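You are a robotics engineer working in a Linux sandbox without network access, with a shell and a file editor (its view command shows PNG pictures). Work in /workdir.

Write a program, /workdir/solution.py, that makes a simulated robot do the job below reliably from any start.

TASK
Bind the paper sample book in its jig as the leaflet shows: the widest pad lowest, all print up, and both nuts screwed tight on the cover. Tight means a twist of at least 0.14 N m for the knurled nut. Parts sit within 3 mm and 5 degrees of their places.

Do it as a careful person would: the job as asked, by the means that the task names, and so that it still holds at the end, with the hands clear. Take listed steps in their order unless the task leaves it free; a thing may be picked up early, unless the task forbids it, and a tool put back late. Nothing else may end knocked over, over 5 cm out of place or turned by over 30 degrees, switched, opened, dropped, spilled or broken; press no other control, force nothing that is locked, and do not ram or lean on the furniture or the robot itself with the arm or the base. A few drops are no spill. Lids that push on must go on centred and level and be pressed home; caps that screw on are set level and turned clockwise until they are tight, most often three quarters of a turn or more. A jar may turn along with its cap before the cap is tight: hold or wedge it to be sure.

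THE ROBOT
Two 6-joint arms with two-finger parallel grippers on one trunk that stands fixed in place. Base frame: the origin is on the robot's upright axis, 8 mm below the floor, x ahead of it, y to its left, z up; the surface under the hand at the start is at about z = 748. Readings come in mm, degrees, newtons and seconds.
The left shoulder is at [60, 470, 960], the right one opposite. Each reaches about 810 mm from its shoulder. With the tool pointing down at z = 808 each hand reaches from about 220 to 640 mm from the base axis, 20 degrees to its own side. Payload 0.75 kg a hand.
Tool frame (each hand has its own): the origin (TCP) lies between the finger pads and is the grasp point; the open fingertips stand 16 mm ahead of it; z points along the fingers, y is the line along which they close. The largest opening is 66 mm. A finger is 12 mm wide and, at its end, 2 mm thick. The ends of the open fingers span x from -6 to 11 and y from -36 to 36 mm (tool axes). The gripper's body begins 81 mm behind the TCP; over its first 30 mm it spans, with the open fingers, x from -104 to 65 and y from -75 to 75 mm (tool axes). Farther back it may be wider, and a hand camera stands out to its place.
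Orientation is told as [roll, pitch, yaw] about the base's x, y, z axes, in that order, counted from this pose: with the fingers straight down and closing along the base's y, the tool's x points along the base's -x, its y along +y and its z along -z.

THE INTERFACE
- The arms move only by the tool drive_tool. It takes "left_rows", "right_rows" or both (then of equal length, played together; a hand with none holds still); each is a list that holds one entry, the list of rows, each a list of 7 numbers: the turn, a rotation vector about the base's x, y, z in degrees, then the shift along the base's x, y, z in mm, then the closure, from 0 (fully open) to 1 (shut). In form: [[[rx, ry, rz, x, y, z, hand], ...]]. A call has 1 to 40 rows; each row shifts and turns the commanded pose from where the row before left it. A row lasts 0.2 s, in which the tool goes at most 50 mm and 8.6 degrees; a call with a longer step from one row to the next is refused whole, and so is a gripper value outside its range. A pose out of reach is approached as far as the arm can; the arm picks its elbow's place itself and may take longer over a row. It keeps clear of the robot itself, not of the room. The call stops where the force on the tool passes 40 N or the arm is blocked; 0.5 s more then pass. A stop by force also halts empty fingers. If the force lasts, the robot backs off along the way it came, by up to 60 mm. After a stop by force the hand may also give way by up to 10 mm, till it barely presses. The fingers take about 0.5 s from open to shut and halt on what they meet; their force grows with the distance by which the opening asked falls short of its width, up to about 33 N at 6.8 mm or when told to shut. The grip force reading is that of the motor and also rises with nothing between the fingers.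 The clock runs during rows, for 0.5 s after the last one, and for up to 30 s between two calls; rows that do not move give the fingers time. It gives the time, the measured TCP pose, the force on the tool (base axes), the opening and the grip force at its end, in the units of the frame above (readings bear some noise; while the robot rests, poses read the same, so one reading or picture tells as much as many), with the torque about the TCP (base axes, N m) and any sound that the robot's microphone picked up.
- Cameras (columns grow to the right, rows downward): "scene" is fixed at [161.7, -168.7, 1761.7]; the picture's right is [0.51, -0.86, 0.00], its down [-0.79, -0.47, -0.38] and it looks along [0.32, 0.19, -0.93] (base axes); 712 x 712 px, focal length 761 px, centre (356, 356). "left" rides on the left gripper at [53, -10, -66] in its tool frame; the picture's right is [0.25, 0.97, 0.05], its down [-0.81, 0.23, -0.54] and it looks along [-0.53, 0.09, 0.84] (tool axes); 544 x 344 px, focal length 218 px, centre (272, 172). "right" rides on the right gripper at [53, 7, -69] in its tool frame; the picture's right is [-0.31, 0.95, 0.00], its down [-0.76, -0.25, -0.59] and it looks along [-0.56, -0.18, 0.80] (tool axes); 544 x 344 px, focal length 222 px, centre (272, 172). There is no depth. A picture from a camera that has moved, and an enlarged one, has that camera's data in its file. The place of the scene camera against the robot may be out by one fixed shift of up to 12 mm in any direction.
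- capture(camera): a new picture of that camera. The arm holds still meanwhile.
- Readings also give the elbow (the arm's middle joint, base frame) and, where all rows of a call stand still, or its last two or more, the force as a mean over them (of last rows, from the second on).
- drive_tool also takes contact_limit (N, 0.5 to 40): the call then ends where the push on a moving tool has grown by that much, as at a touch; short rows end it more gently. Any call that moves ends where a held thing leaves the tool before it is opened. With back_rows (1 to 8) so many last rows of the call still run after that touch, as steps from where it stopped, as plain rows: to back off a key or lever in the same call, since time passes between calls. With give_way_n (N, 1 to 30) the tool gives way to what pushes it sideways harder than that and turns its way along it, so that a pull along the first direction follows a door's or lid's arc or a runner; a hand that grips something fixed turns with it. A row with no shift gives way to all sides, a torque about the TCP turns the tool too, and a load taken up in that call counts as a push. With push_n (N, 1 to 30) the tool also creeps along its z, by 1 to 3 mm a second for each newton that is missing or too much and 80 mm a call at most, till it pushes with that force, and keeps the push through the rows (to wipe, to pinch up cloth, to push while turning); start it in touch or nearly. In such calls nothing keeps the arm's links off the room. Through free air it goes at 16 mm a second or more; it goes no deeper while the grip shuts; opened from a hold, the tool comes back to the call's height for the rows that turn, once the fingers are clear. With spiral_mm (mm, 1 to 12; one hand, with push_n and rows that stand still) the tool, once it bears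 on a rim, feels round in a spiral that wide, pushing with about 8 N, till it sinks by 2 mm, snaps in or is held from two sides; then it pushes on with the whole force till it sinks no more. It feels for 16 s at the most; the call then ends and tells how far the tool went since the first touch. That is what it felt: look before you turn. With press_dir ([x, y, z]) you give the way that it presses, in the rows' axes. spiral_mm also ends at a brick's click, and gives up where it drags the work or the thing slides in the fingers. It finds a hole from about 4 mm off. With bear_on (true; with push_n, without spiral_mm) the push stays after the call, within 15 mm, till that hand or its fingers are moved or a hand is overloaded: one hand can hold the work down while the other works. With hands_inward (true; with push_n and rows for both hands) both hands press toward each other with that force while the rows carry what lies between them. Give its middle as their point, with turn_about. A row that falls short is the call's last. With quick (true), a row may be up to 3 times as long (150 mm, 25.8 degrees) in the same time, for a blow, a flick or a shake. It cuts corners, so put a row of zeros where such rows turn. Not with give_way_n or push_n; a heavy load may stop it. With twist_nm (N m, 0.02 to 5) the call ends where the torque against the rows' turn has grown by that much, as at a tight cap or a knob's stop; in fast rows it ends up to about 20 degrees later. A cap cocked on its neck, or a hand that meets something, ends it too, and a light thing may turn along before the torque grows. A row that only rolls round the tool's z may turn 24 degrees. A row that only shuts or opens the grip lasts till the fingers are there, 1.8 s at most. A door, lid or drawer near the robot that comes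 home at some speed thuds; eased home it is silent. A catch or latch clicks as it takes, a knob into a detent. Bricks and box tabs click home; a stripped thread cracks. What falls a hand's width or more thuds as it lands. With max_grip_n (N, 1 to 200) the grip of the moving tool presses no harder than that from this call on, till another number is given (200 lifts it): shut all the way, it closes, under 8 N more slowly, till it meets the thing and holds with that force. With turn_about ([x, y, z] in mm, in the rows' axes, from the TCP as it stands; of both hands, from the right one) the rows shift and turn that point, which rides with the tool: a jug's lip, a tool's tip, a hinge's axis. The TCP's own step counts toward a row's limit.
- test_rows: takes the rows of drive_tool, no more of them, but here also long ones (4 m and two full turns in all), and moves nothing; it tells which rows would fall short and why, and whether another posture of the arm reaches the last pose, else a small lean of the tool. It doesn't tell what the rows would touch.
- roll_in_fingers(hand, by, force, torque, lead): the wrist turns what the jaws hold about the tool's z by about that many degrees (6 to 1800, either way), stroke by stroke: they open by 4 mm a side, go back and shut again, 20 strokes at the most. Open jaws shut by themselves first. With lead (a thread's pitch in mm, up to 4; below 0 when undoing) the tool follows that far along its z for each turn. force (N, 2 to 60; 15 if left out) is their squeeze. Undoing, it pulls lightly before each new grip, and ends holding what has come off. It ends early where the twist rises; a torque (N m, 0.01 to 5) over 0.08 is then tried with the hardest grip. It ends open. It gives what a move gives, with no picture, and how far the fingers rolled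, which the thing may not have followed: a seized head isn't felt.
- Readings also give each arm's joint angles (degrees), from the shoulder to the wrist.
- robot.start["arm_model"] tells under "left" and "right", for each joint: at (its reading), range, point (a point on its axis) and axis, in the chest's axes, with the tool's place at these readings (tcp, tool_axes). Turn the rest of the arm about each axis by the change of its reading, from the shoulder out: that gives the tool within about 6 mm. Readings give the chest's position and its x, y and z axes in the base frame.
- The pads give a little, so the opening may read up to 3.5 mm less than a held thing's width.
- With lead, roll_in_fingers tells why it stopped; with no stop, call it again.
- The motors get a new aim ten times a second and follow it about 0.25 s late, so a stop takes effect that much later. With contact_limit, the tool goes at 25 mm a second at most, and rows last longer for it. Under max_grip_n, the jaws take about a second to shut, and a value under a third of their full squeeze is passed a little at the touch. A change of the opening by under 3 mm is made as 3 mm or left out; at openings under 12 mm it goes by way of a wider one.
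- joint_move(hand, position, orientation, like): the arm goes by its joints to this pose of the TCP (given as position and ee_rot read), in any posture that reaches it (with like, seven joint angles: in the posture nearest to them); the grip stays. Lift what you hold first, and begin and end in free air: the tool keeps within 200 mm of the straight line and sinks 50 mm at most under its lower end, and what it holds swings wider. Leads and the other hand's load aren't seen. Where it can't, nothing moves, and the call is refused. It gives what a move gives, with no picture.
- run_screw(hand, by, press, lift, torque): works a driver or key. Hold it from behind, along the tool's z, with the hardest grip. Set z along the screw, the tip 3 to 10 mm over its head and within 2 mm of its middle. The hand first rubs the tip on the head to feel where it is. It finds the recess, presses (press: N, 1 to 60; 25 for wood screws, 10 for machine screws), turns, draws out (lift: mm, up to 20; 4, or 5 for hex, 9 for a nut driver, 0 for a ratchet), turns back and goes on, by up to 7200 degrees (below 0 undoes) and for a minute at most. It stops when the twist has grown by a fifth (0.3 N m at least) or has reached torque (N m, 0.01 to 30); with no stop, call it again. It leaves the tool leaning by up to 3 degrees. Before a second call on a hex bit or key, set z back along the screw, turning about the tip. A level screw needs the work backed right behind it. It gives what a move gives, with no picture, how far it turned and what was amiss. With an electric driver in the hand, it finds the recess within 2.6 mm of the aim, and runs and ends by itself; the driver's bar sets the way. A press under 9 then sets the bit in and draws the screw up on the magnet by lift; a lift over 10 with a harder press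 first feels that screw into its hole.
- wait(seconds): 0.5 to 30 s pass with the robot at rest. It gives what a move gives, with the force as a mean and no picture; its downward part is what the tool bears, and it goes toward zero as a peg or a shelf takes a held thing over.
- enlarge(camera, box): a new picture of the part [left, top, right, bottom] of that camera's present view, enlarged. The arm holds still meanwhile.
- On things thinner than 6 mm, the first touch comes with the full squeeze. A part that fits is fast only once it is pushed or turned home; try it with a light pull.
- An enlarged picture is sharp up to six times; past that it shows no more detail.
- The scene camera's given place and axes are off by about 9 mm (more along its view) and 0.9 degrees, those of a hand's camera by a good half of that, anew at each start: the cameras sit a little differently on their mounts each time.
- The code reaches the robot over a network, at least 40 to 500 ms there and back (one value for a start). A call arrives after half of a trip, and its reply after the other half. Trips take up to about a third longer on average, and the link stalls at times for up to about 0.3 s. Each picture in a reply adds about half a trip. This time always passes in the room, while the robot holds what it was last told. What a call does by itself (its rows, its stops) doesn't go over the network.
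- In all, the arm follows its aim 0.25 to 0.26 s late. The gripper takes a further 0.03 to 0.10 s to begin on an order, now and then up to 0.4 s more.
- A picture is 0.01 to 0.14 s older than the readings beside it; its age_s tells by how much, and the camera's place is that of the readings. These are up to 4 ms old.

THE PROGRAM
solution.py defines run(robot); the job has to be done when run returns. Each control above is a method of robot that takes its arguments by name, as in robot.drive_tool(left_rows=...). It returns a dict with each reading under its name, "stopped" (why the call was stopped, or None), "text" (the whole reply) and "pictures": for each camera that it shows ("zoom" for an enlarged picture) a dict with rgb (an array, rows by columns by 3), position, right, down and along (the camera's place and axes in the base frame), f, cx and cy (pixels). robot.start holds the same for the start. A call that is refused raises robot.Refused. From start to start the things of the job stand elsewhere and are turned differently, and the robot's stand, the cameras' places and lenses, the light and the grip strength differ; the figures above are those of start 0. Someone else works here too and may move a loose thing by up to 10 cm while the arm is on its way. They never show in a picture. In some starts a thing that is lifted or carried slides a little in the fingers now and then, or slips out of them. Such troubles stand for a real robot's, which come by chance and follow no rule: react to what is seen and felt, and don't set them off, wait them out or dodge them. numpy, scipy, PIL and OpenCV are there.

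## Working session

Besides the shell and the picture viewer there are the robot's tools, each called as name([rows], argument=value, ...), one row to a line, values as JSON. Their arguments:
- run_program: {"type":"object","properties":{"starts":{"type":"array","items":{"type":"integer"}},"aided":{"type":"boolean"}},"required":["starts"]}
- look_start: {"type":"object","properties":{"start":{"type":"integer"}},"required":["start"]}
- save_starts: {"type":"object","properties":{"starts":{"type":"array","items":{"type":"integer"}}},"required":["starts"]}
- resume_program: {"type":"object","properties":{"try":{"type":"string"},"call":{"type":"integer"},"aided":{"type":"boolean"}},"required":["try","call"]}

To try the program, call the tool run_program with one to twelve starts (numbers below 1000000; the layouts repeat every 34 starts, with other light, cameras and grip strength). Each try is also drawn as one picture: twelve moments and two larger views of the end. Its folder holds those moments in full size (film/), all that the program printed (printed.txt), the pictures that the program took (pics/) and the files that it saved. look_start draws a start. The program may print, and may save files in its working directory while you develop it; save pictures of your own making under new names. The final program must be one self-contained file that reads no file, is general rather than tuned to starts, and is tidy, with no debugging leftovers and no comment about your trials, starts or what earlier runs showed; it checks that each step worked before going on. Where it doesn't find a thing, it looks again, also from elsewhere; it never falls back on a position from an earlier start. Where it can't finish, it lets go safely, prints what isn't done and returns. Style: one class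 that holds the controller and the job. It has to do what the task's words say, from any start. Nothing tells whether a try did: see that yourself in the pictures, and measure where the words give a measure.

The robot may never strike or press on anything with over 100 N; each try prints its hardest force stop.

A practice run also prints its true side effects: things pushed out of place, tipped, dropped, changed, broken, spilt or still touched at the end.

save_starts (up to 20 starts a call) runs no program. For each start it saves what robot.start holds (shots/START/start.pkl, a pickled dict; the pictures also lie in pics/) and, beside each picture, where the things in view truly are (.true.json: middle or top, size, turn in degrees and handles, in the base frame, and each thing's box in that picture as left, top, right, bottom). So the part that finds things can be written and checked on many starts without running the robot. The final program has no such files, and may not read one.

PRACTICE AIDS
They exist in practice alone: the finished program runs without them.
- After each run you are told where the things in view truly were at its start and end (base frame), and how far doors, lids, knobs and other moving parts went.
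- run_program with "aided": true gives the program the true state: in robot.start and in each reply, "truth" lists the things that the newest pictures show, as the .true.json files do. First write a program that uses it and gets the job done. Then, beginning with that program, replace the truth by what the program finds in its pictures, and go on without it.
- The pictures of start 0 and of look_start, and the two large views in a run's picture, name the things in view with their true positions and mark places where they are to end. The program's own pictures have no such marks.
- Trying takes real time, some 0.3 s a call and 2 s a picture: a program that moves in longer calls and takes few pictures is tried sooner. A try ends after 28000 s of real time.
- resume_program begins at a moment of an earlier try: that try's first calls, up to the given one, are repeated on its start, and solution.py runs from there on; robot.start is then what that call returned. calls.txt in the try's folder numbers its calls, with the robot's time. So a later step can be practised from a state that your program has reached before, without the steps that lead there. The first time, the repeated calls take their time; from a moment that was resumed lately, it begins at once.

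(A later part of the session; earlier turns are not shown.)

```bash
cd /workdir; cat runs/014_start*/log.txt | cut -c1-170 | head -120
```

```text
[83 170s] survey; leaflet [617.48  30.   737.93  -0.    -0.   -91.7 ] 424.18405644213493
    blue [(0.97, [338.0, 40.0]), (0.33, [380.0, 114.0])]
    green [(0.93, [388.0, 270.0]), (0.36, [374.0, 354.0])]
    yellow [(0.97, [634.0, 366.0]), (0.34, [648.0, 282.0])]
    pink [(0.93, [438.0, -326.0]), (0.35, [372.0, -382.0])]
    dark [(0.75, [538.0, -46.0]), (0.61, [232.0, -194.0])]
    brass [(0.92, [600.0, -272.0]), (0.91, [388.0, 8.0]), (0.33, [454.0, -540.0]), (0.2, [496.0, 98.0])]
[89 181s]   fit 21 view_book share 0.75 hits 84 moved [ 0.14  0.1  -0.    0.   -0.    0.02]
[89 181s] BOARD [ 0.14  0.1  -0.    0.   -0.    0.02]
[89 181s] jig [457.17  41.14 745.81  -0.    -0.   -90.95] len 154.17 table 738.1
    left 10 off [-0.01  0.16  0.28 -0.59  0.57 -2.38] base [ 0.01  0.01  0.44  0.09 -0.09 -0.  ] mount [-0.3   0.02  0.41  0.21  0.2   0.11] rms [0.29 0.45 0.46 0.46 0.36
    right 8 off [ 0.1   0.35 -0.32 -0.76  1.82  2.14] base [-0.01 -0.01 -0.44 -0.06  0.01  0.  ] mount [ 0.26  0.01  0.15  0.13 -0.18 -0.05] rms [0.18 0.09 0.2  0.25 0.21
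[94 189s]   fit 22 <genexpr> share 1.00 hits 200 moved [-0.92  0.11 -4.72  0.    0.08  0.77]
[94 189s]   fit 23 <genexpr> share 1.00 hits 200 moved [-0.92  0.11 -4.72  0.    0.09  0.77]
[94 189s]   fit 24 <genexpr> share 1.00 hits 200 moved [-0.92  0.11 -4.72  0.    0.08  0.77]
[94 189s]   fit 25 <genexpr> share 1.00 hits 200 moved [-0.92  0.11 -4.72  0.    0.08  0.77]
[94 189s]   fit 26 <genexpr> share 1.00 hits 280 moved [ 0.02 -0.02 -0.04 -0.04  0.02 -0.  ]
[94 189s]   fit 27 <genexpr> share 0.72 hits 202 moved [ 0.01  0.   -0.01 -0.02  0.01 -0.  ]
[94 189s] PLAN blue [337.47  39.27 739.35  -0.09   0.08  60.77] left lean 10 e 9 flip 0 cost 0.53 direct
[97 196s]   fit 28 pick share 0.08 hits 10 moved [-1.37 -1.95  0.55  0.07  0.5   1.93]
[97 196s] PICK blue False 65.9 
[104 206s]   fit 29 <genexpr> share 1.00 hits 200 moved [ 1.13  0.26 -4.9   0.22  0.38  2.42]
[104 206s]   fit 30 <genexpr> share 1.00 hits 200 moved [ 1.13  0.26 -4.9   0.23  0.38  2.42]
[104 206s]   fit 31 <genexpr> share 1.00 hits 200 moved [ 1.13  0.26 -4.9   0.22  0.38  2.42]
[104 206s]   fit 32 <genexpr> share 1.00 hits 200 moved [ 1.13  0.26 -4.9   0.22  0.38  2.42]
[104 206s]   fit 33 <genexpr> share 1.00 hits 280 moved [-0.02 -0.02 -0.03 -0.14 -0.01  0.  ]
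[104 206s]   fit 34 <genexpr> share 0.72 hits 201 moved [-0.    0.    0.    0.01  0.    0.  ]
[104 206s] PLAN blue [324.44 103.05 739.18  -0.1    0.37  57.42] left lean 10 e 9 flip 0 cost 0.25 direct
[107 210s]   fit 35 pick share 1.00 hits 119 moved [-0.36  0.19 -0.12  0.49  0.05 -0.07]
[109 212s]   fit 36 pick share 0.99 hits 107 moved [ 0.12 -0.17 -0.04 -0.18  0.04 -0.  ]
[113 217s]   fit 37 check_held share 0.98 hits 91 moved [-0.37  0.09  0.01  0.15 -0.27  0.11]
[113 217s] PICK blue True 53.4 [-0.91  0.09  0.53  0.12 -0.08 -0.  ]
[114 224s]      holes [-1.47 -1.2  14.62 -1.47 -2.05 14.28] lag [-0.01  0.37  0.45  0.11  0.03 -0.41] cross
[115 224s]   fit 38 check_held share 0.73 hits 69 moved [-0.25  0.22 -1.17 -1.19  1.03  0.79]
[116 226s]      holes [-1.71 -2.28  4.17 -1.72 -2.25  3.35] lag [-0.12  3.28 -0.1   0.13  0.52  0.19] line
[117 227s]      holes [-0.16 -1.71  1.9  -0.16 -1.87  1.8 ] lag [-0.18  3.19  0.02  0.23  0.58 -0.01] line
[118 228s]      holes [-0.15 -0.8   1.92 -0.15 -0.93  2.  ] lag [ 0.05  1.71  0.28  0.31  0.75 -0.18] settle
[119 229s]      holes [2.19 1.53 1.9  2.18 1.65 3.06] lag [-0.    1.68  0.39  0.3  -0.16 -0.15] settle
[120 231s]      holes [-0.67  1.23  1.34 -0.67  1.25  1.59] lag [ 0.22  1.71  0.57 -0.18 -0.5   0.16] settle
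[121 232s]      holes [-0.91 -0.68 -0.78 -0.91 -0.71 -0.89] lag [-0.16  1.66  0.9  -0.05 -0.7  -0.13] settle
[122 233s]      holes [-1.94  0.01  2.51 -1.95 -0.04  1.65] lag [-0.08  3.3   0.83 -0.1  -0.09 -0.09] settle
[123 234s]      holes [ 0.06 -0.84  2.73  0.06 -1.03  2.23] lag [-0.13  1.68  0.45 -0.1   0.46 -0.1 ] settle
[124 236s]      holes [0.39 0.4  2.81 0.39 0.31 2.67] lag [ 0.28  1.66  0.54 -0.16  0.13  0.04] settle
[125 237s]      holes [0.2  0.2  2.51 0.2  0.1  2.37] lag [ 0.26  1.65  0.67 -0.28 -0.59  0.11] settle
[126 239s]      holes [-1.54 -0.25 -9.2  -1.54 -0.15 -9.12] lag [ 0.12  0.25  0.66  0.03 -0.2  -0.05] line
[127 239s]   fit 39 check_held share 0.71 hits 66 moved [ 0.08 -0.    0.58  0.05  0.9   0.07]
[127 239s] ENGAGED True
[128 241s]      holes [ -0.34   0.02 -49.8   -0.34  -0.08 -50.04] lag [ 0.14  0.34 -0.22 -0.15  0.75  0.13] line
[136 251s]   fit 42 view_book share 0.80 hits 90 moved [-0.53  0.01  0.   -0.   -0.   -0.23]
[136 251s] BOARD [-0.53  0.01  0.   -0.   -0.   -0.23]
[136 251s]   fit 43 add share 0.94 hits 262 moved [-0.53 -0.31  1.41 -1.34 -0.01 -0.54]
[136 251s] ADDED blue
[141 259s]   fit 44 <genexpr> share 1.00 hits 196 moved [ 0.62 -0.54  7.18  0.63  0.13 -0.75]
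[141 259s]   fit 45 <genexpr> share 1.00 hits 196 moved [ 0.62 -0.54  7.18  0.63  0.13 -0.75]
[141 259s]   fit 46 <genexpr> share 1.00 hits 196 moved [ 0.62 -0.54  7.18  0.63  0.13 -0.75]
[141 259s]   fit 47 <genexpr> share 1.00 hits 196 moved [ 0.62 -0.54  7.18  0.63  0.13 -0.75]
[141 259s]   fit 48 <genexpr> share 1.00 hits 276 moved [ 0.01 -0.   -0.02 -0.05 -0.   -0.  ]
[141 259s]   fit 49 <genexpr> share 0.72 hits 199 moved [ 0.01  0.01  0.01  0.01  0.01 -0.01]
[141 259s] PLAN green [386.43 264.72 751.36   0.31   0.6   99.25] left lean 20 e 18 flip 0 cost 1.10 direct
[144 268s]   fit 50 pick share 0.99 hits 136 moved [-0.38  0.1   0.19 -0.09  0.11 -0.06]
[146 270s]   fit 51 pick share 0.99 hits 123 moved [ 0.1  -0.13 -0.29 -0.03 -0.01 -0.03]
[150 275s]   fit 52 check_held share 0.91 hits 99 moved [-0.12  0.03 -0.15 -0.29  0.35  0.37]
[150 275s] PICK green True 47.6 [-0.21  0.03  1.02 -0.4   0.34  0.3 ]
[151 282s]      holes [-1.24 -0.97 15.21 -1.25 -1.58 14.55] lag [ 0.17  0.07  0.54 -0.41 -0.14  0.13] cross
[152 282s]   fit 53 check_held share 0.71 hits 78 moved [ 0.79 -0.53  0.77 -0.29  0.25 -0.27]
[153 283s]      holes [-0.69 -0.16  7.52 -0.69 -0.68  7.14] lag [ 0.32  0.31  0.03 -0.19  0.2   0.11] line
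[154 285s]      holes [-1.07 -0.53  2.66 -1.08 -0.43  2.27] lag [ 0.    0.19  0.27 -0.34  0.12  0.19] line
[155 286s]      holes [-0.25 -0.92  2.14 -0.26 -1.18  1.55] lag [-0.06  1.69  0.63 -0.02  0.22  0.18] settle
[156 287s]      holes [0.8  0.56 2.39 0.8  0.37 2.33] lag [ 0.26  1.7   0.47 -0.15  0.02 -0.01] settle
[157 288s]      holes [-0.84 -0.54  1.9  -0.84 -0.68  1.51] lag [ 0.35  1.68  0.68 -0.37 -0.31  0.15] settle
[158 290s]      holes [-0.34  0.15  2.24 -0.34  0.14  2.01] lag [-0.07  1.69  0.47 -0.05  0.26  0.02] settle
[159 291s]      holes [ 2.67  2.82 -0.27  2.66  3.12  1.34] lag [ 0.31 -0.34  0.78 -0.07 -0.45  0.08] line
[160 291s]   fit 54 check_held share 0.64 hits 70 moved [-0.35  0.31  0.6   1.41 -0.03  0.26]
[160 291s]   fit 55 check_held share 0.65 hits 71 moved [-0.33  0.26  0.45  1.37  0.41  0.17]
[161 293s]      holes [ 2.38  2.8  17.49  2.38  3.12 17.76] lag [ 0.15  3.26  0.66 -0.1  -0.02  0.07] line
[162 293s]   fit 56 check_held share 0.67 hits 73 moved [-0.3   0.18 -0.92 -2.04  0.84  0.5 ]
[162 293s]   fit 57 check_held share 0.64 hits 70 moved [-0.44  0.13 -0.63 -2.33  0.41  0.5 ]
[163 294s]      holes [ 0.34  1.02 11.36  0.34  1.17 11.09] lag [ 0.28  3.28 -0.34 -0.64  0.48  0.56] line
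[164 296s]      holes [ 1.03 -1.37  1.73  1.03 -1.54  2.23] lag [0.25 0.3  0.   0.02 0.19 0.12] line
[165 298s]      holes [-0.44  0.54  1.84 -0.44  0.47  2.14] lag [ 0.34  1.69  0.53 -0.    0.17 -0.03] settle
[166 299s]      holes [ 0.66 -0.03  1.74  0.66 -0.1   2.04] lag [-0.03  1.81  0.33 -0.08 -0.05 -0.01] settle
[167 300s]      holes [0.19 0.45 1.73 0.19 0.38 2.21] lag [ 0.28  1.71  0.52 -0.04 -0.57 -0.07] settle
[168 301s]      holes [-0.71 -0.91  1.66 -0.71 -1.26  1.8 ] lag [ 0.07  1.69  0.54  0.02 -0.15 -0.24] settle
[169 302s]      holes [ 0.35 -0.52  1.99  0.35 -0.9   1.91] lag [ 0.02  1.71  0.4  -0.11  0.35 -0.12] settle
[170 304s]      holes [0.25 0.63 2.11 0.25 0.58 2.4 ] lag [ 0.29  1.7   0.5  -0.09  0.07 -0.28] settle
[171 305s]      holes [-0.8  -0.92  1.94 -0.8  -1.13  1.69] lag [ 0.21  1.73  0.47 -0.35  0.04  0.03] settle
[172 306s]      holes [-0.77 -0.93  1.94 -0.77 -1.3   1.12] lag [ 0.08  1.72  0.41 -0.34  0.54 -0.04] settle
[173 308s]      holes [-0.46  0.35 -6.52 -0.46  0.   -6.95] lag [ 0.34  0.36  0.73 -0.5   0.54  0.24] line
[174 308s]   fit 58 check_held share 0.62 hits 68 moved [ 0.05 -0.03 -0.06  0.05  0.18 -0.02]
[174 308s]   fit 59 check_held share 0.59 hits 64 moved [ 0.21 -0.1   0.01  0.29  0.25 -0.14]
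[174 308s] ENGAGED True
[175 310s]      holes [  4.71   2.75 -24.19   4.69   2.51 -21.9 ] lag [ 0.38 -1.4  -0.17  0.11  0.65  0.11] line
[182 319s]   fit 61 sight_jig share 0.73 hits 106 moved [-0.06  0.36  0.22 -0.51 -0.21  0.08]
[183 319s]   fit 62 view_book share 0.15 hits 17 moved [ 0.13  1.01  0.   -0.    0.    0.28]
[183 319s] BOARD [-0.  0.  0.  0.  0. -0.]
[183 319s]   fit 63 add share 0.22 hits 61 moved [-0.42  2.48  5.11 -0.39  2.66 -0.28]
Traceback (most recent call last):
  File "solution.py", line 1095, in run
    try: main(b)
         ~~~~^^^
  File "solution.py", line 1122, in main
    b.add(k); P(b,'ADDED',k); dump(b)
    ~~~~~^^^
  File "solution.py", line 1008, in add
    raise RuntimeError("not seated")
RuntimeError: not seated
[183 319s] end cpu 19
```

```bash
cd /workdir; ls; ls runs | tail; wc -l src/*; cat build.sh; cat src/a_head.py src/b_arm.py
```

```text
build.sh
core.py
ed.py
exp
mont.py
pics
replay.py
runs
shots
solution.py
src
start0
tools_truth.py
truth.py
010_start30
011_start14
011_start30
011_start7
012_start14
012_start7
013_start14
013_start30
013_start7
014_start7
  111 src/a_head.py
  215 src/b_arm.py
  186 src/c_see.py
   84 src/d_fit.py
   98 src/dev.txt
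  152 src/e_cal.py
  199 src/f_pick.py
   62 src/g_bind.py
   11 src/h_job.py
 1118 total
#!/bin/bash
# build.sh [main file]: core.py = final program; solution.py = core + practice hooks + main
cd /workdir; cat src/[a-z]_*.py > core.py
if [ -n "$1" ]; then cat core.py src/dev.txt "$1" > solution.py; else cp core.py solution.py; fi
python3 -c "import ast;ast.parse(open('solution.py').read())"
"""Binds the paper sample book: four pads and the cover go over the posts, two nuts hold them.

The arms' readings are off by degrees, so each arm is first calibrated against the jig with its own
camera. Things are found by colour and measured by fitting their edges. Poses are 4 x 4 matrices;
lengths are in mm and angles in degrees.
"""
from itertools import product
from types import SimpleNamespace as Record

import cv2
import numpy as np
from numpy.linalg import inv, norm
from scipy import ndimage
from scipy.spatial.transform import Rotation

X, Y, Z = np.eye(3)

# The arm.
UPPER_ARM, ELBOW_OFFSET, FOREARM, HAND = 300.0, 60.0, 300.0, 199.7
JOINT_LOW = np.array([-100, -80, 30, -150, 15, -171])
JOINT_HIGH = np.array([100, 66, 165, 150, 122, 171])
PARKED = np.array([-10.0, -25, 105, 0, 95, 0])
FULL_OPENING = 66.0
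FINGERTIP = np.array([3.4, 0, 16])
# By how much a joint's reading passes its command when it has turned backward, and forward.
TRAIL = np.array([[0.12, 2.5, 0.5, 0.1, 0.15, 0.15], [-0.12, 0.3, 0.0, -0.1, -0.15, -0.15]])
# How far the joints' readings, the arm's base and the camera's mount may be off.
CALIBRATION_DOUBT = np.array([[1, 1, 1, 2, 2, 2], [1, 1, 1, 0.1, 0.1, 0.1], [0.8, 0.8, 1, 0.3, 0.3, 0.2]])

# The things at full size; their common scale is measured. A thing's frame lies in the middle of its
# lower face, x along it and y toward the edge with the holes. The jig's lies in its upper face.
PLATE = (230.0, 100.0, 8.0)
BOARD = (160.0, 56.0, 4.0)
POST_X, POST_Y, POST_TOP, POST_RADIUS = 55.0, 17.0, 56.0, 2.25
HOLE_INSET, HOLE_RADIUS, NUT_HEAD = 11.0, 3.2, 10.0
SIZES = {"blue": (160.0, 56.0, 10.0), "green": (160.0, 50.0, 10.0), "yellow": (160.0, 44.0, 10.0),
         "pink": (160.0, 38.0, 10.0), "dark": (160.0, 32.0, 4.0), "brass": (22.0, 22.0, 14.0)}
NAMES = {"blue": "blue pad", "green": "green pad", "yellow": "yellow pad", "pink": "pink pad",
         "dark": "front cover", "brass": "nut"}
LEAFLET_LEAN = 30.0

GRIP, CARRY_HEIGHT, REGRASP_COST = 20.0, 45.0, 2.0

# Redness, yellowness and lightness against the table's (logarithms), and how much each may differ.
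TINTS = {"table": ((0, 0, -0.08), (0.07, 0.09, 0.25)),
         "blue": ((-0.08, -0.14, 0.40), (0.10, 0.10, 0.17)),
         "green": ((-0.18, 0.36, 0.23), (0.11, 0.15, 0.30)),
         "yellow": ((0.19, 0.95, 0.36), (0.10, 0.28, 0.25)),
         "pink": ((0.48, 0.24, 0.44), (0.14, 0.15, 0.30)),
         "dark": ((0.13, 0.20, -0.62), (0.10, 0.12, 0.30)),
         "brass": ((0.35, 1.35, -0.45), (0.15, 0.45, 0.5)),
         "wood": ((0.37, 0.72, 0.02), (0.14, 0.25, 0.30)),
         "white": ((0.15, 0.25, 0.68), (0.12, 0.15, 0.28))}

# The map of the table: its first cell, its cells' size and their number.
MAP_ORIGIN, MAP_CELL, MAP_SHAPE = np.array([130.0, -620.0]), 2.0, (360, 620)
UNSEEN = 9.0


def pose(shift=(0, 0, 0), turn=(0, 0, 0)):
    """The pose with this origin and this rotation vector."""
    matrix = np.eye(4)
    matrix[:3, :3] = cv2.Rodrigues(np.radians(np.asarray(turn, float)))[0]
    matrix[:3, 3] = shift
    return matrix


def turned(axis, angle):
    return pose(turn=axis * angle)


def from_vector(vector):
    return pose(vector[:3], vector[3:])


def to_vector(matrix):
    return np.r_[matrix[:3, 3], Rotation.from_matrix(matrix[:3, :3]).as_rotvec(degrees=True)]


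def apply(matrix, points):
    return np.asarray(points) @ matrix[:3, :3].T + matrix[:3, 3]


def unit(vectors):
    return vectors / np.maximum(norm(vectors, axis=-1, keepdims=True), 1e-9)


def grid(*axes):
    return np.array(list(product(*axes)), float)


def edge(start, end, inward, count, side=(0, 0, 0)):
    """Samples of an edge, each four points: on it, along it, inside it, and at its side's foot."""
    points = np.linspace(start, end, count)
    along = 0.1 * unit(points[-1] - points[0])
    return np.stack([points, points + along, points + inward, points + side], 1)


# In the tool's frame: corners around one shut finger, and points on the gripper's body and the wrist.
FINGER = np.vstack([grid((-2.5, 9.5), (-1, 3.5), (17,)), grid((-17, 18.5), (3, 21), (-25,)),
                    grid((-28, 29), (6, 34), (-58,)), grid((-28, 29), (6, 34), (-80,))])
BODY = np.vstack([grid(np.linspace(-28, 28, 5), np.linspace(-68, 68, 9), (-58,)),
                  grid((-30, 0, 30), np.linspace(-75, 75, 11), (-81, -130)),
                  grid((40, 52, 65), np.linspace(-40, 40, 7), (-66, -100)),
                  grid(np.linspace(-104, -40, 6), np.linspace(-32, 32, 6), (-97,)),
                  grid((-120,), (-32, 0, 32), (-123, -145)), grid((-45, 45), (-45, 45), (-170, -230))])


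class BookBinder:
    """Controls both arms and does the job."""

    def __init__(self, robot):
        self.robot = robot
        self.arms = [self.new_arm("left", -1), self.new_arm("right", 1)]
        self.scale = 0.96
        self.table = 742.0
        self.jig = self.board = self.leaflet = None
        self.sightings = []
        self.cast = np.zeros(3)
        self.stack = BOARD[2]
        self.map = np.full(MAP_SHAPE + (3,), UNSEEN, np.float32)
        self.cells = MAP_ORIGIN + MAP_CELL * np.moveaxis(np.indices(MAP_SHAPE), 0, -1)

    def new_arm(self, name, side):
        start = self.robot.start
        picture = start["pictures"][name]
        arm = Record(name=name, side=side, shoulder=np.array([60.0, -470 * side, 960]),
                     offsets=np.zeros(6), base=np.eye(4), mount_error=np.eye(4), finger_fit=np.eye(4), trail=TRAIL.copy(),
                     mount=inv(self.read_pose(start, name)) @ self.picture_pose(picture),
                     closure=0.0, synced=False, parked=False, held=None, table_tint=None)
        self.read(arm, start)
        arm.command = arm.joints - TRAIL.mean(0)
        arm.wide = self.new_view(arm, picture)
        return arm

    # ---- The arms' geometry ----

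    @staticmethod
    def read_pose(reply, name):
        tool = pose(reply[name + "_position"])
        tool[:3, :3] = Rotation.from_euler("xyz", reply[name + "_ee_rot"], degrees=True).as_matrix()
        return tool @ turned(Y, 180)

    def read(self, arm, reply):
        arm.joints = self.inverse(arm, self.read_pose(reply, arm.name))
        arm.opening = reply[arm.name + "_opening"]
        arm.torque = np.array(reply[arm.name + "_torque"])

    @staticmethod
    def forward(arm, joints):
        """The tool's pose as the robot reckons it from these joint angles."""
        waist, shoulder, elbow, forearm, wrist, roll = joints
        return (pose(arm.shoulder, Z * arm.side * waist) @ turned(Y, shoulder)
                @ pose((ELBOW_OFFSET, 0, UPPER_ARM), Y * (elbow - 90))
                @ pose(X * FOREARM, X * arm.side * forearm) @ turned(Y, wrist)
                @ turned(X, arm.side * roll) @ pose(X * HAND, Y * 90))

    @staticmethod
    def inverse(arm, tool):
        """Undoes forward; for a pose out of reach the elbow comes out straight."""
        wrist = tool[:3, 3] - HAND * tool[:3, 2] - arm.shoulder
        span, upper = norm(wrist), np.hypot(UPPER_ARM, ELBOW_OFFSET)
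        crook = np.arctan2(ELBOW_OFFSET, UPPER_ARM)
        bend, lift = np.arccos(np.clip([(span ** 2 - upper ** 2 - FOREARM ** 2) / (2 * upper * FOREARM),
                                        (span ** 2 + upper ** 2 - FOREARM ** 2) / (2 * upper * span)], -1, 1))
        waist, shoulder, elbow = np.degrees([np.arctan2(wrist[1], wrist[0]),
                                             np.arccos(wrist[2] / span) - lift - crook, bend + crook])
        rest = turned(Y, 90 - shoulder - elbow) @ turned(Z, -waist) @ tool
        return np.r_[arm.side * waist, shoulder, elbow,
                     np.degrees([arm.side * np.arctan2(rest[1, 2], -rest[2, 2]), np.arccos(rest[0, 2]),
                                 arm.side * np.arctan2(rest[0, 1], -rest[0, 0])])]

    def tool(self, arm, joints=None):
        """The tool's true pose at these readings, or now."""
        return arm.base @ self.forward(arm, (arm.joints if joints is None else joints) + arm.offsets)

    def solve(self, arm, tool):
        """The readings at which the tool truly has this pose."""
        return self.inverse(arm, inv(arm.base) @ tool) - arm.offsets

    def strain(self, arm, tool):
        """A cost that grows toward the joints' limits and is infinite past them."""
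        joints = self.solve(arm, tool)
        room = np.minimum(joints - JOINT_LOW, JOINT_HIGH - joints)
        return np.exp(-room / [5, 4, 10, 20, 8, 5]).sum() if room.min() > 0 else np.inf

    # ---- Keeping clear ----

    def clearance(self, points):
        """How far the points keep above the table's things, and how far from the leaflet."""
        level = np.where(np.abs(points[:, 1]) > 520, 125.0, 22.0)
        if self.jig is not None:
            local = apply(inv(self.jig), points) / self.scale
            on_book = (np.abs(local[:, :2]) < (88, 36)).all(1)
            at_post = np.hypot(np.abs(local[:, 0]) - POST_X, local[:, 1] - POST_Y) < 14
            level[on_book] = (PLATE[2] + max(self.stack, 12)) * self.scale
            level[at_post] = (PLATE[2] + POST_TOP + 6) * self.scale
        return (points[:, 2] - self.table - level).min(), self.leaflet_gap(points).min()

    def leaflet_gap(self, points):
        if self.leaflet is None:
            return 545 + 0.55 * (points[..., 2] - self.table) - points[..., 0]
        across, back, up = np.moveaxis(apply(inv(self.leaflet.pose), points), -1, 0)
        lean = np.radians(LEAFLET_LEAN)
        return np.max([np.abs(across) - self.leaflet.width / 2, up - self.leaflet.height,
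                       up * np.sin(lean) - back * np.cos(lean)], 0)

    def route(self, arm, start, goal, height):
        """Joint angles from start to goal that keep the hand and its load over height and off the leaflet."""
        tips = grid((-1, 10), (-36, 36), (16,))
        if arm.held:
            tips = np.vstack([tips, apply(arm.held.pose, self.outline(arm.held.kind))])
        count = int(np.abs((goal - start) / [4, 4, 5, 6, 6, 7]).max()) + 3
        tools = [self.tool(arm, joints) for joints in np.linspace(start, goal, count)]
        needs = np.zeros((count, 3))
        for need, tool in zip(needs, tools):
            body, ends = apply(tool, BODY), apply(tool, tips)
            need[2] = max(0, self.table + height - ends[:, 2].min(), 15 - self.clearance(body)[0],
                          12 - self.clearance(ends)[0])
            while need[0] < 250 and self.leaflet_gap(np.vstack([body, ends]) + need * [-1, 0, 1]).min() < 15:
                need[0] += 5
        apart = np.abs(np.subtract.outer(np.arange(count), np.arange(count)))
        needs = (needs[None] - 12 * np.maximum(apart - 1, 0)[..., None]).max(1) * [-1, 0, 1]
        path = [self.solve(arm, pose(need) @ tool) for need, tool in zip(needs, tools)]
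        path = np.unwrap([start] + path, period=360, axis=0)[1:]
        return list(np.clip(path, JOINT_LOW - 3, JOINT_HIGH + 3)) + [goal]

    # ---- Moving ----

    def drive(self, arm, commands, speed=220.0, rest=0, **options):
        """Sends the arm through these joint commands; tells whether nothing stopped it."""
        rows, joints, ahead = [], arm.command, list(commands)[::-1]
        while ahead:
            start, end = self.forward(arm, joints), self.forward(arm, ahead[-1])
            turn, shift = to_vector(end @ inv(start))[3:], end[:3, 3] - start[:3, 3]
            count = np.ceil(max(norm(shift) / (0.2 * speed), norm(turn) / 8.4))
            if count > 1:
                ahead.append(joints + (ahead[-1] - joints) / count)
            else:
                joints = ahead.pop()
                rows.append((np.r_[turn, shift, arm.closure].tolist(), joints))
        rows += [([0.0] * 6 + [arm.closure], joints)] * rest
        for first in range(0, len(rows), 40):
            batch, steps = zip(*rows[first:first + 40])
            reply = self.robot.drive_tool(**{arm.name + "_rows": [list(batch)]}, **options)
            self.read(arm, reply)
            arm.command = steps[-1]
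            if reply["stopped"] or "out of reach" in reply["text"]:
                arm.command, arm.synced = arm.joints - arm.trail.mean(0), False
                return False
        return True

    def sync(self, arm):
        """Makes the robot's commanded pose known again; the hand has to be in free air."""
        joints = np.clip(arm.joints - arm.trail.mean(0), JOINT_LOW, JOINT_HIGH)
        tool = self.forward(arm, joints)
        angles = Rotation.from_matrix((tool @ turned(Y, 180))[:3, :3]).as_euler("xyz", degrees=True)
        self.read(arm, self.robot.joint_move(hand=arm.name, position=tool[:3, 3].tolist(),
                                             orientation=angles.tolist(), like=np.insert(joints, 2, 0).tolist()))
        arm.command, arm.synced = joints, True

    def follow(self, arm, path, learn=0.0, **options):
        """Leads the readings along a path, commanding each joint ahead by as much as it trails."""
        path = np.array(path)
        forward = 0.5 + 0.5 * np.clip(np.diff([arm.joints, *path], axis=0) / 0.08, -1, 1)
        trail = (1 - forward) * arm.trail[0] + forward * arm.trail[1]
        done = self.drive(arm, [arm.joints - 0.7 * trail[0] - 0.3 * arm.trail.mean(0), *(path - trail)], **options)
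        if done:
            arm.trail += learn * (arm.joints - path[-1]) * [1 - forward[-1], forward[-1]]
            leeway = np.array([0.3, 2.0, 1.0, 0.4, 0.5, 0.4])
            arm.trail = np.clip(arm.trail, TRAIL - leeway, TRAIL + leeway)
        return done

    def line(self, arm, goal, speed=100.0, **options):
        """Moves the tool straight to a pose."""
        start = self.tool(arm)
        change = to_vector(inv(start) @ goal)
        count = int(max(norm(change[:3]) / 20, norm(change[3:]) / 6)) + 1
        path = [self.solve(arm, start @ from_vector(change * (k + 1) / count)) for k in range(count)]
        return self.follow(arm, np.clip(path, JOINT_LOW - [3, 3, 12, 3, 3, 3], JOINT_HIGH + 3), speed=speed, **options)

    def settle(self, arm, goal, points, across, up, tries=8):
        """Corrects the tool's pose till these points of its frame are that near their goal."""
        for remaining in range(tries, -1, -1):
            tool = self.tool(arm)
            error = apply(goal, points) - apply(tool, points)
            level = abs(error[:, 2].mean()) < up
            if level and norm(error[:, :2], axis=1).max() < across:
                return True
            target = self.solve(arm, goal)
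            if level:
                # The shoulder and the elbow move in jerks, so small errors are left to the other joints.
                marks, weight = np.vstack([points, points.mean(0) + 40 * np.eye(3)]), np.ones((len(points) + 3, 3))
                weight[:-3, :2] = 8
                slope = [(weight * (apply(self.tool(arm, arm.joints + step), marks) - apply(tool, marks))).ravel()
                         for step in np.eye(6)]
                wanted = weight * (apply(goal, marks) - apply(tool, marks) - Z * error[:, 2].mean())
                system = np.vstack([np.transpose(slope), np.diag([1, 200, 20, 1, 1, 1])])
                target = arm.joints + np.linalg.lstsq(system, np.r_[wanted.ravel(), np.zeros(6)], rcond=None)[0]
            if not (remaining and self.follow(arm, [target], learn=0.4, rest=1)):
                return False

    def travel(self, arm, goal, height=90.0):
        """Moves the tool through free air to a pose, once the other arm is out of the way."""
        for other in self.arms:
            if other is not arm:
                self.park(other)
        arm.parked = False
        return self.cross(arm, self.solve(arm, goal), height)

    def cross(self, arm, joints, height):
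        if not arm.synced:
            rise = self.table + 150 - self.tool(arm)[2, 3]
            if rise > 0:
                self.line(arm, pose(Z * rise) @ self.tool(arm))
            self.sync(arm)
        return self.follow(arm, self.route(arm, arm.joints, joints, height), rest=1)

    def park(self, arm):
        if not arm.parked:
            arm.parked = self.cross(arm, PARKED, 160.0) or self.cross(arm, PARKED, 160.0)

    def spread(self, arm, opening, **options):
        arm.closure = float(np.clip(1 - opening / FULL_OPENING, 0, 1))
        self.drive(arm, [], rest=2, **options)
```

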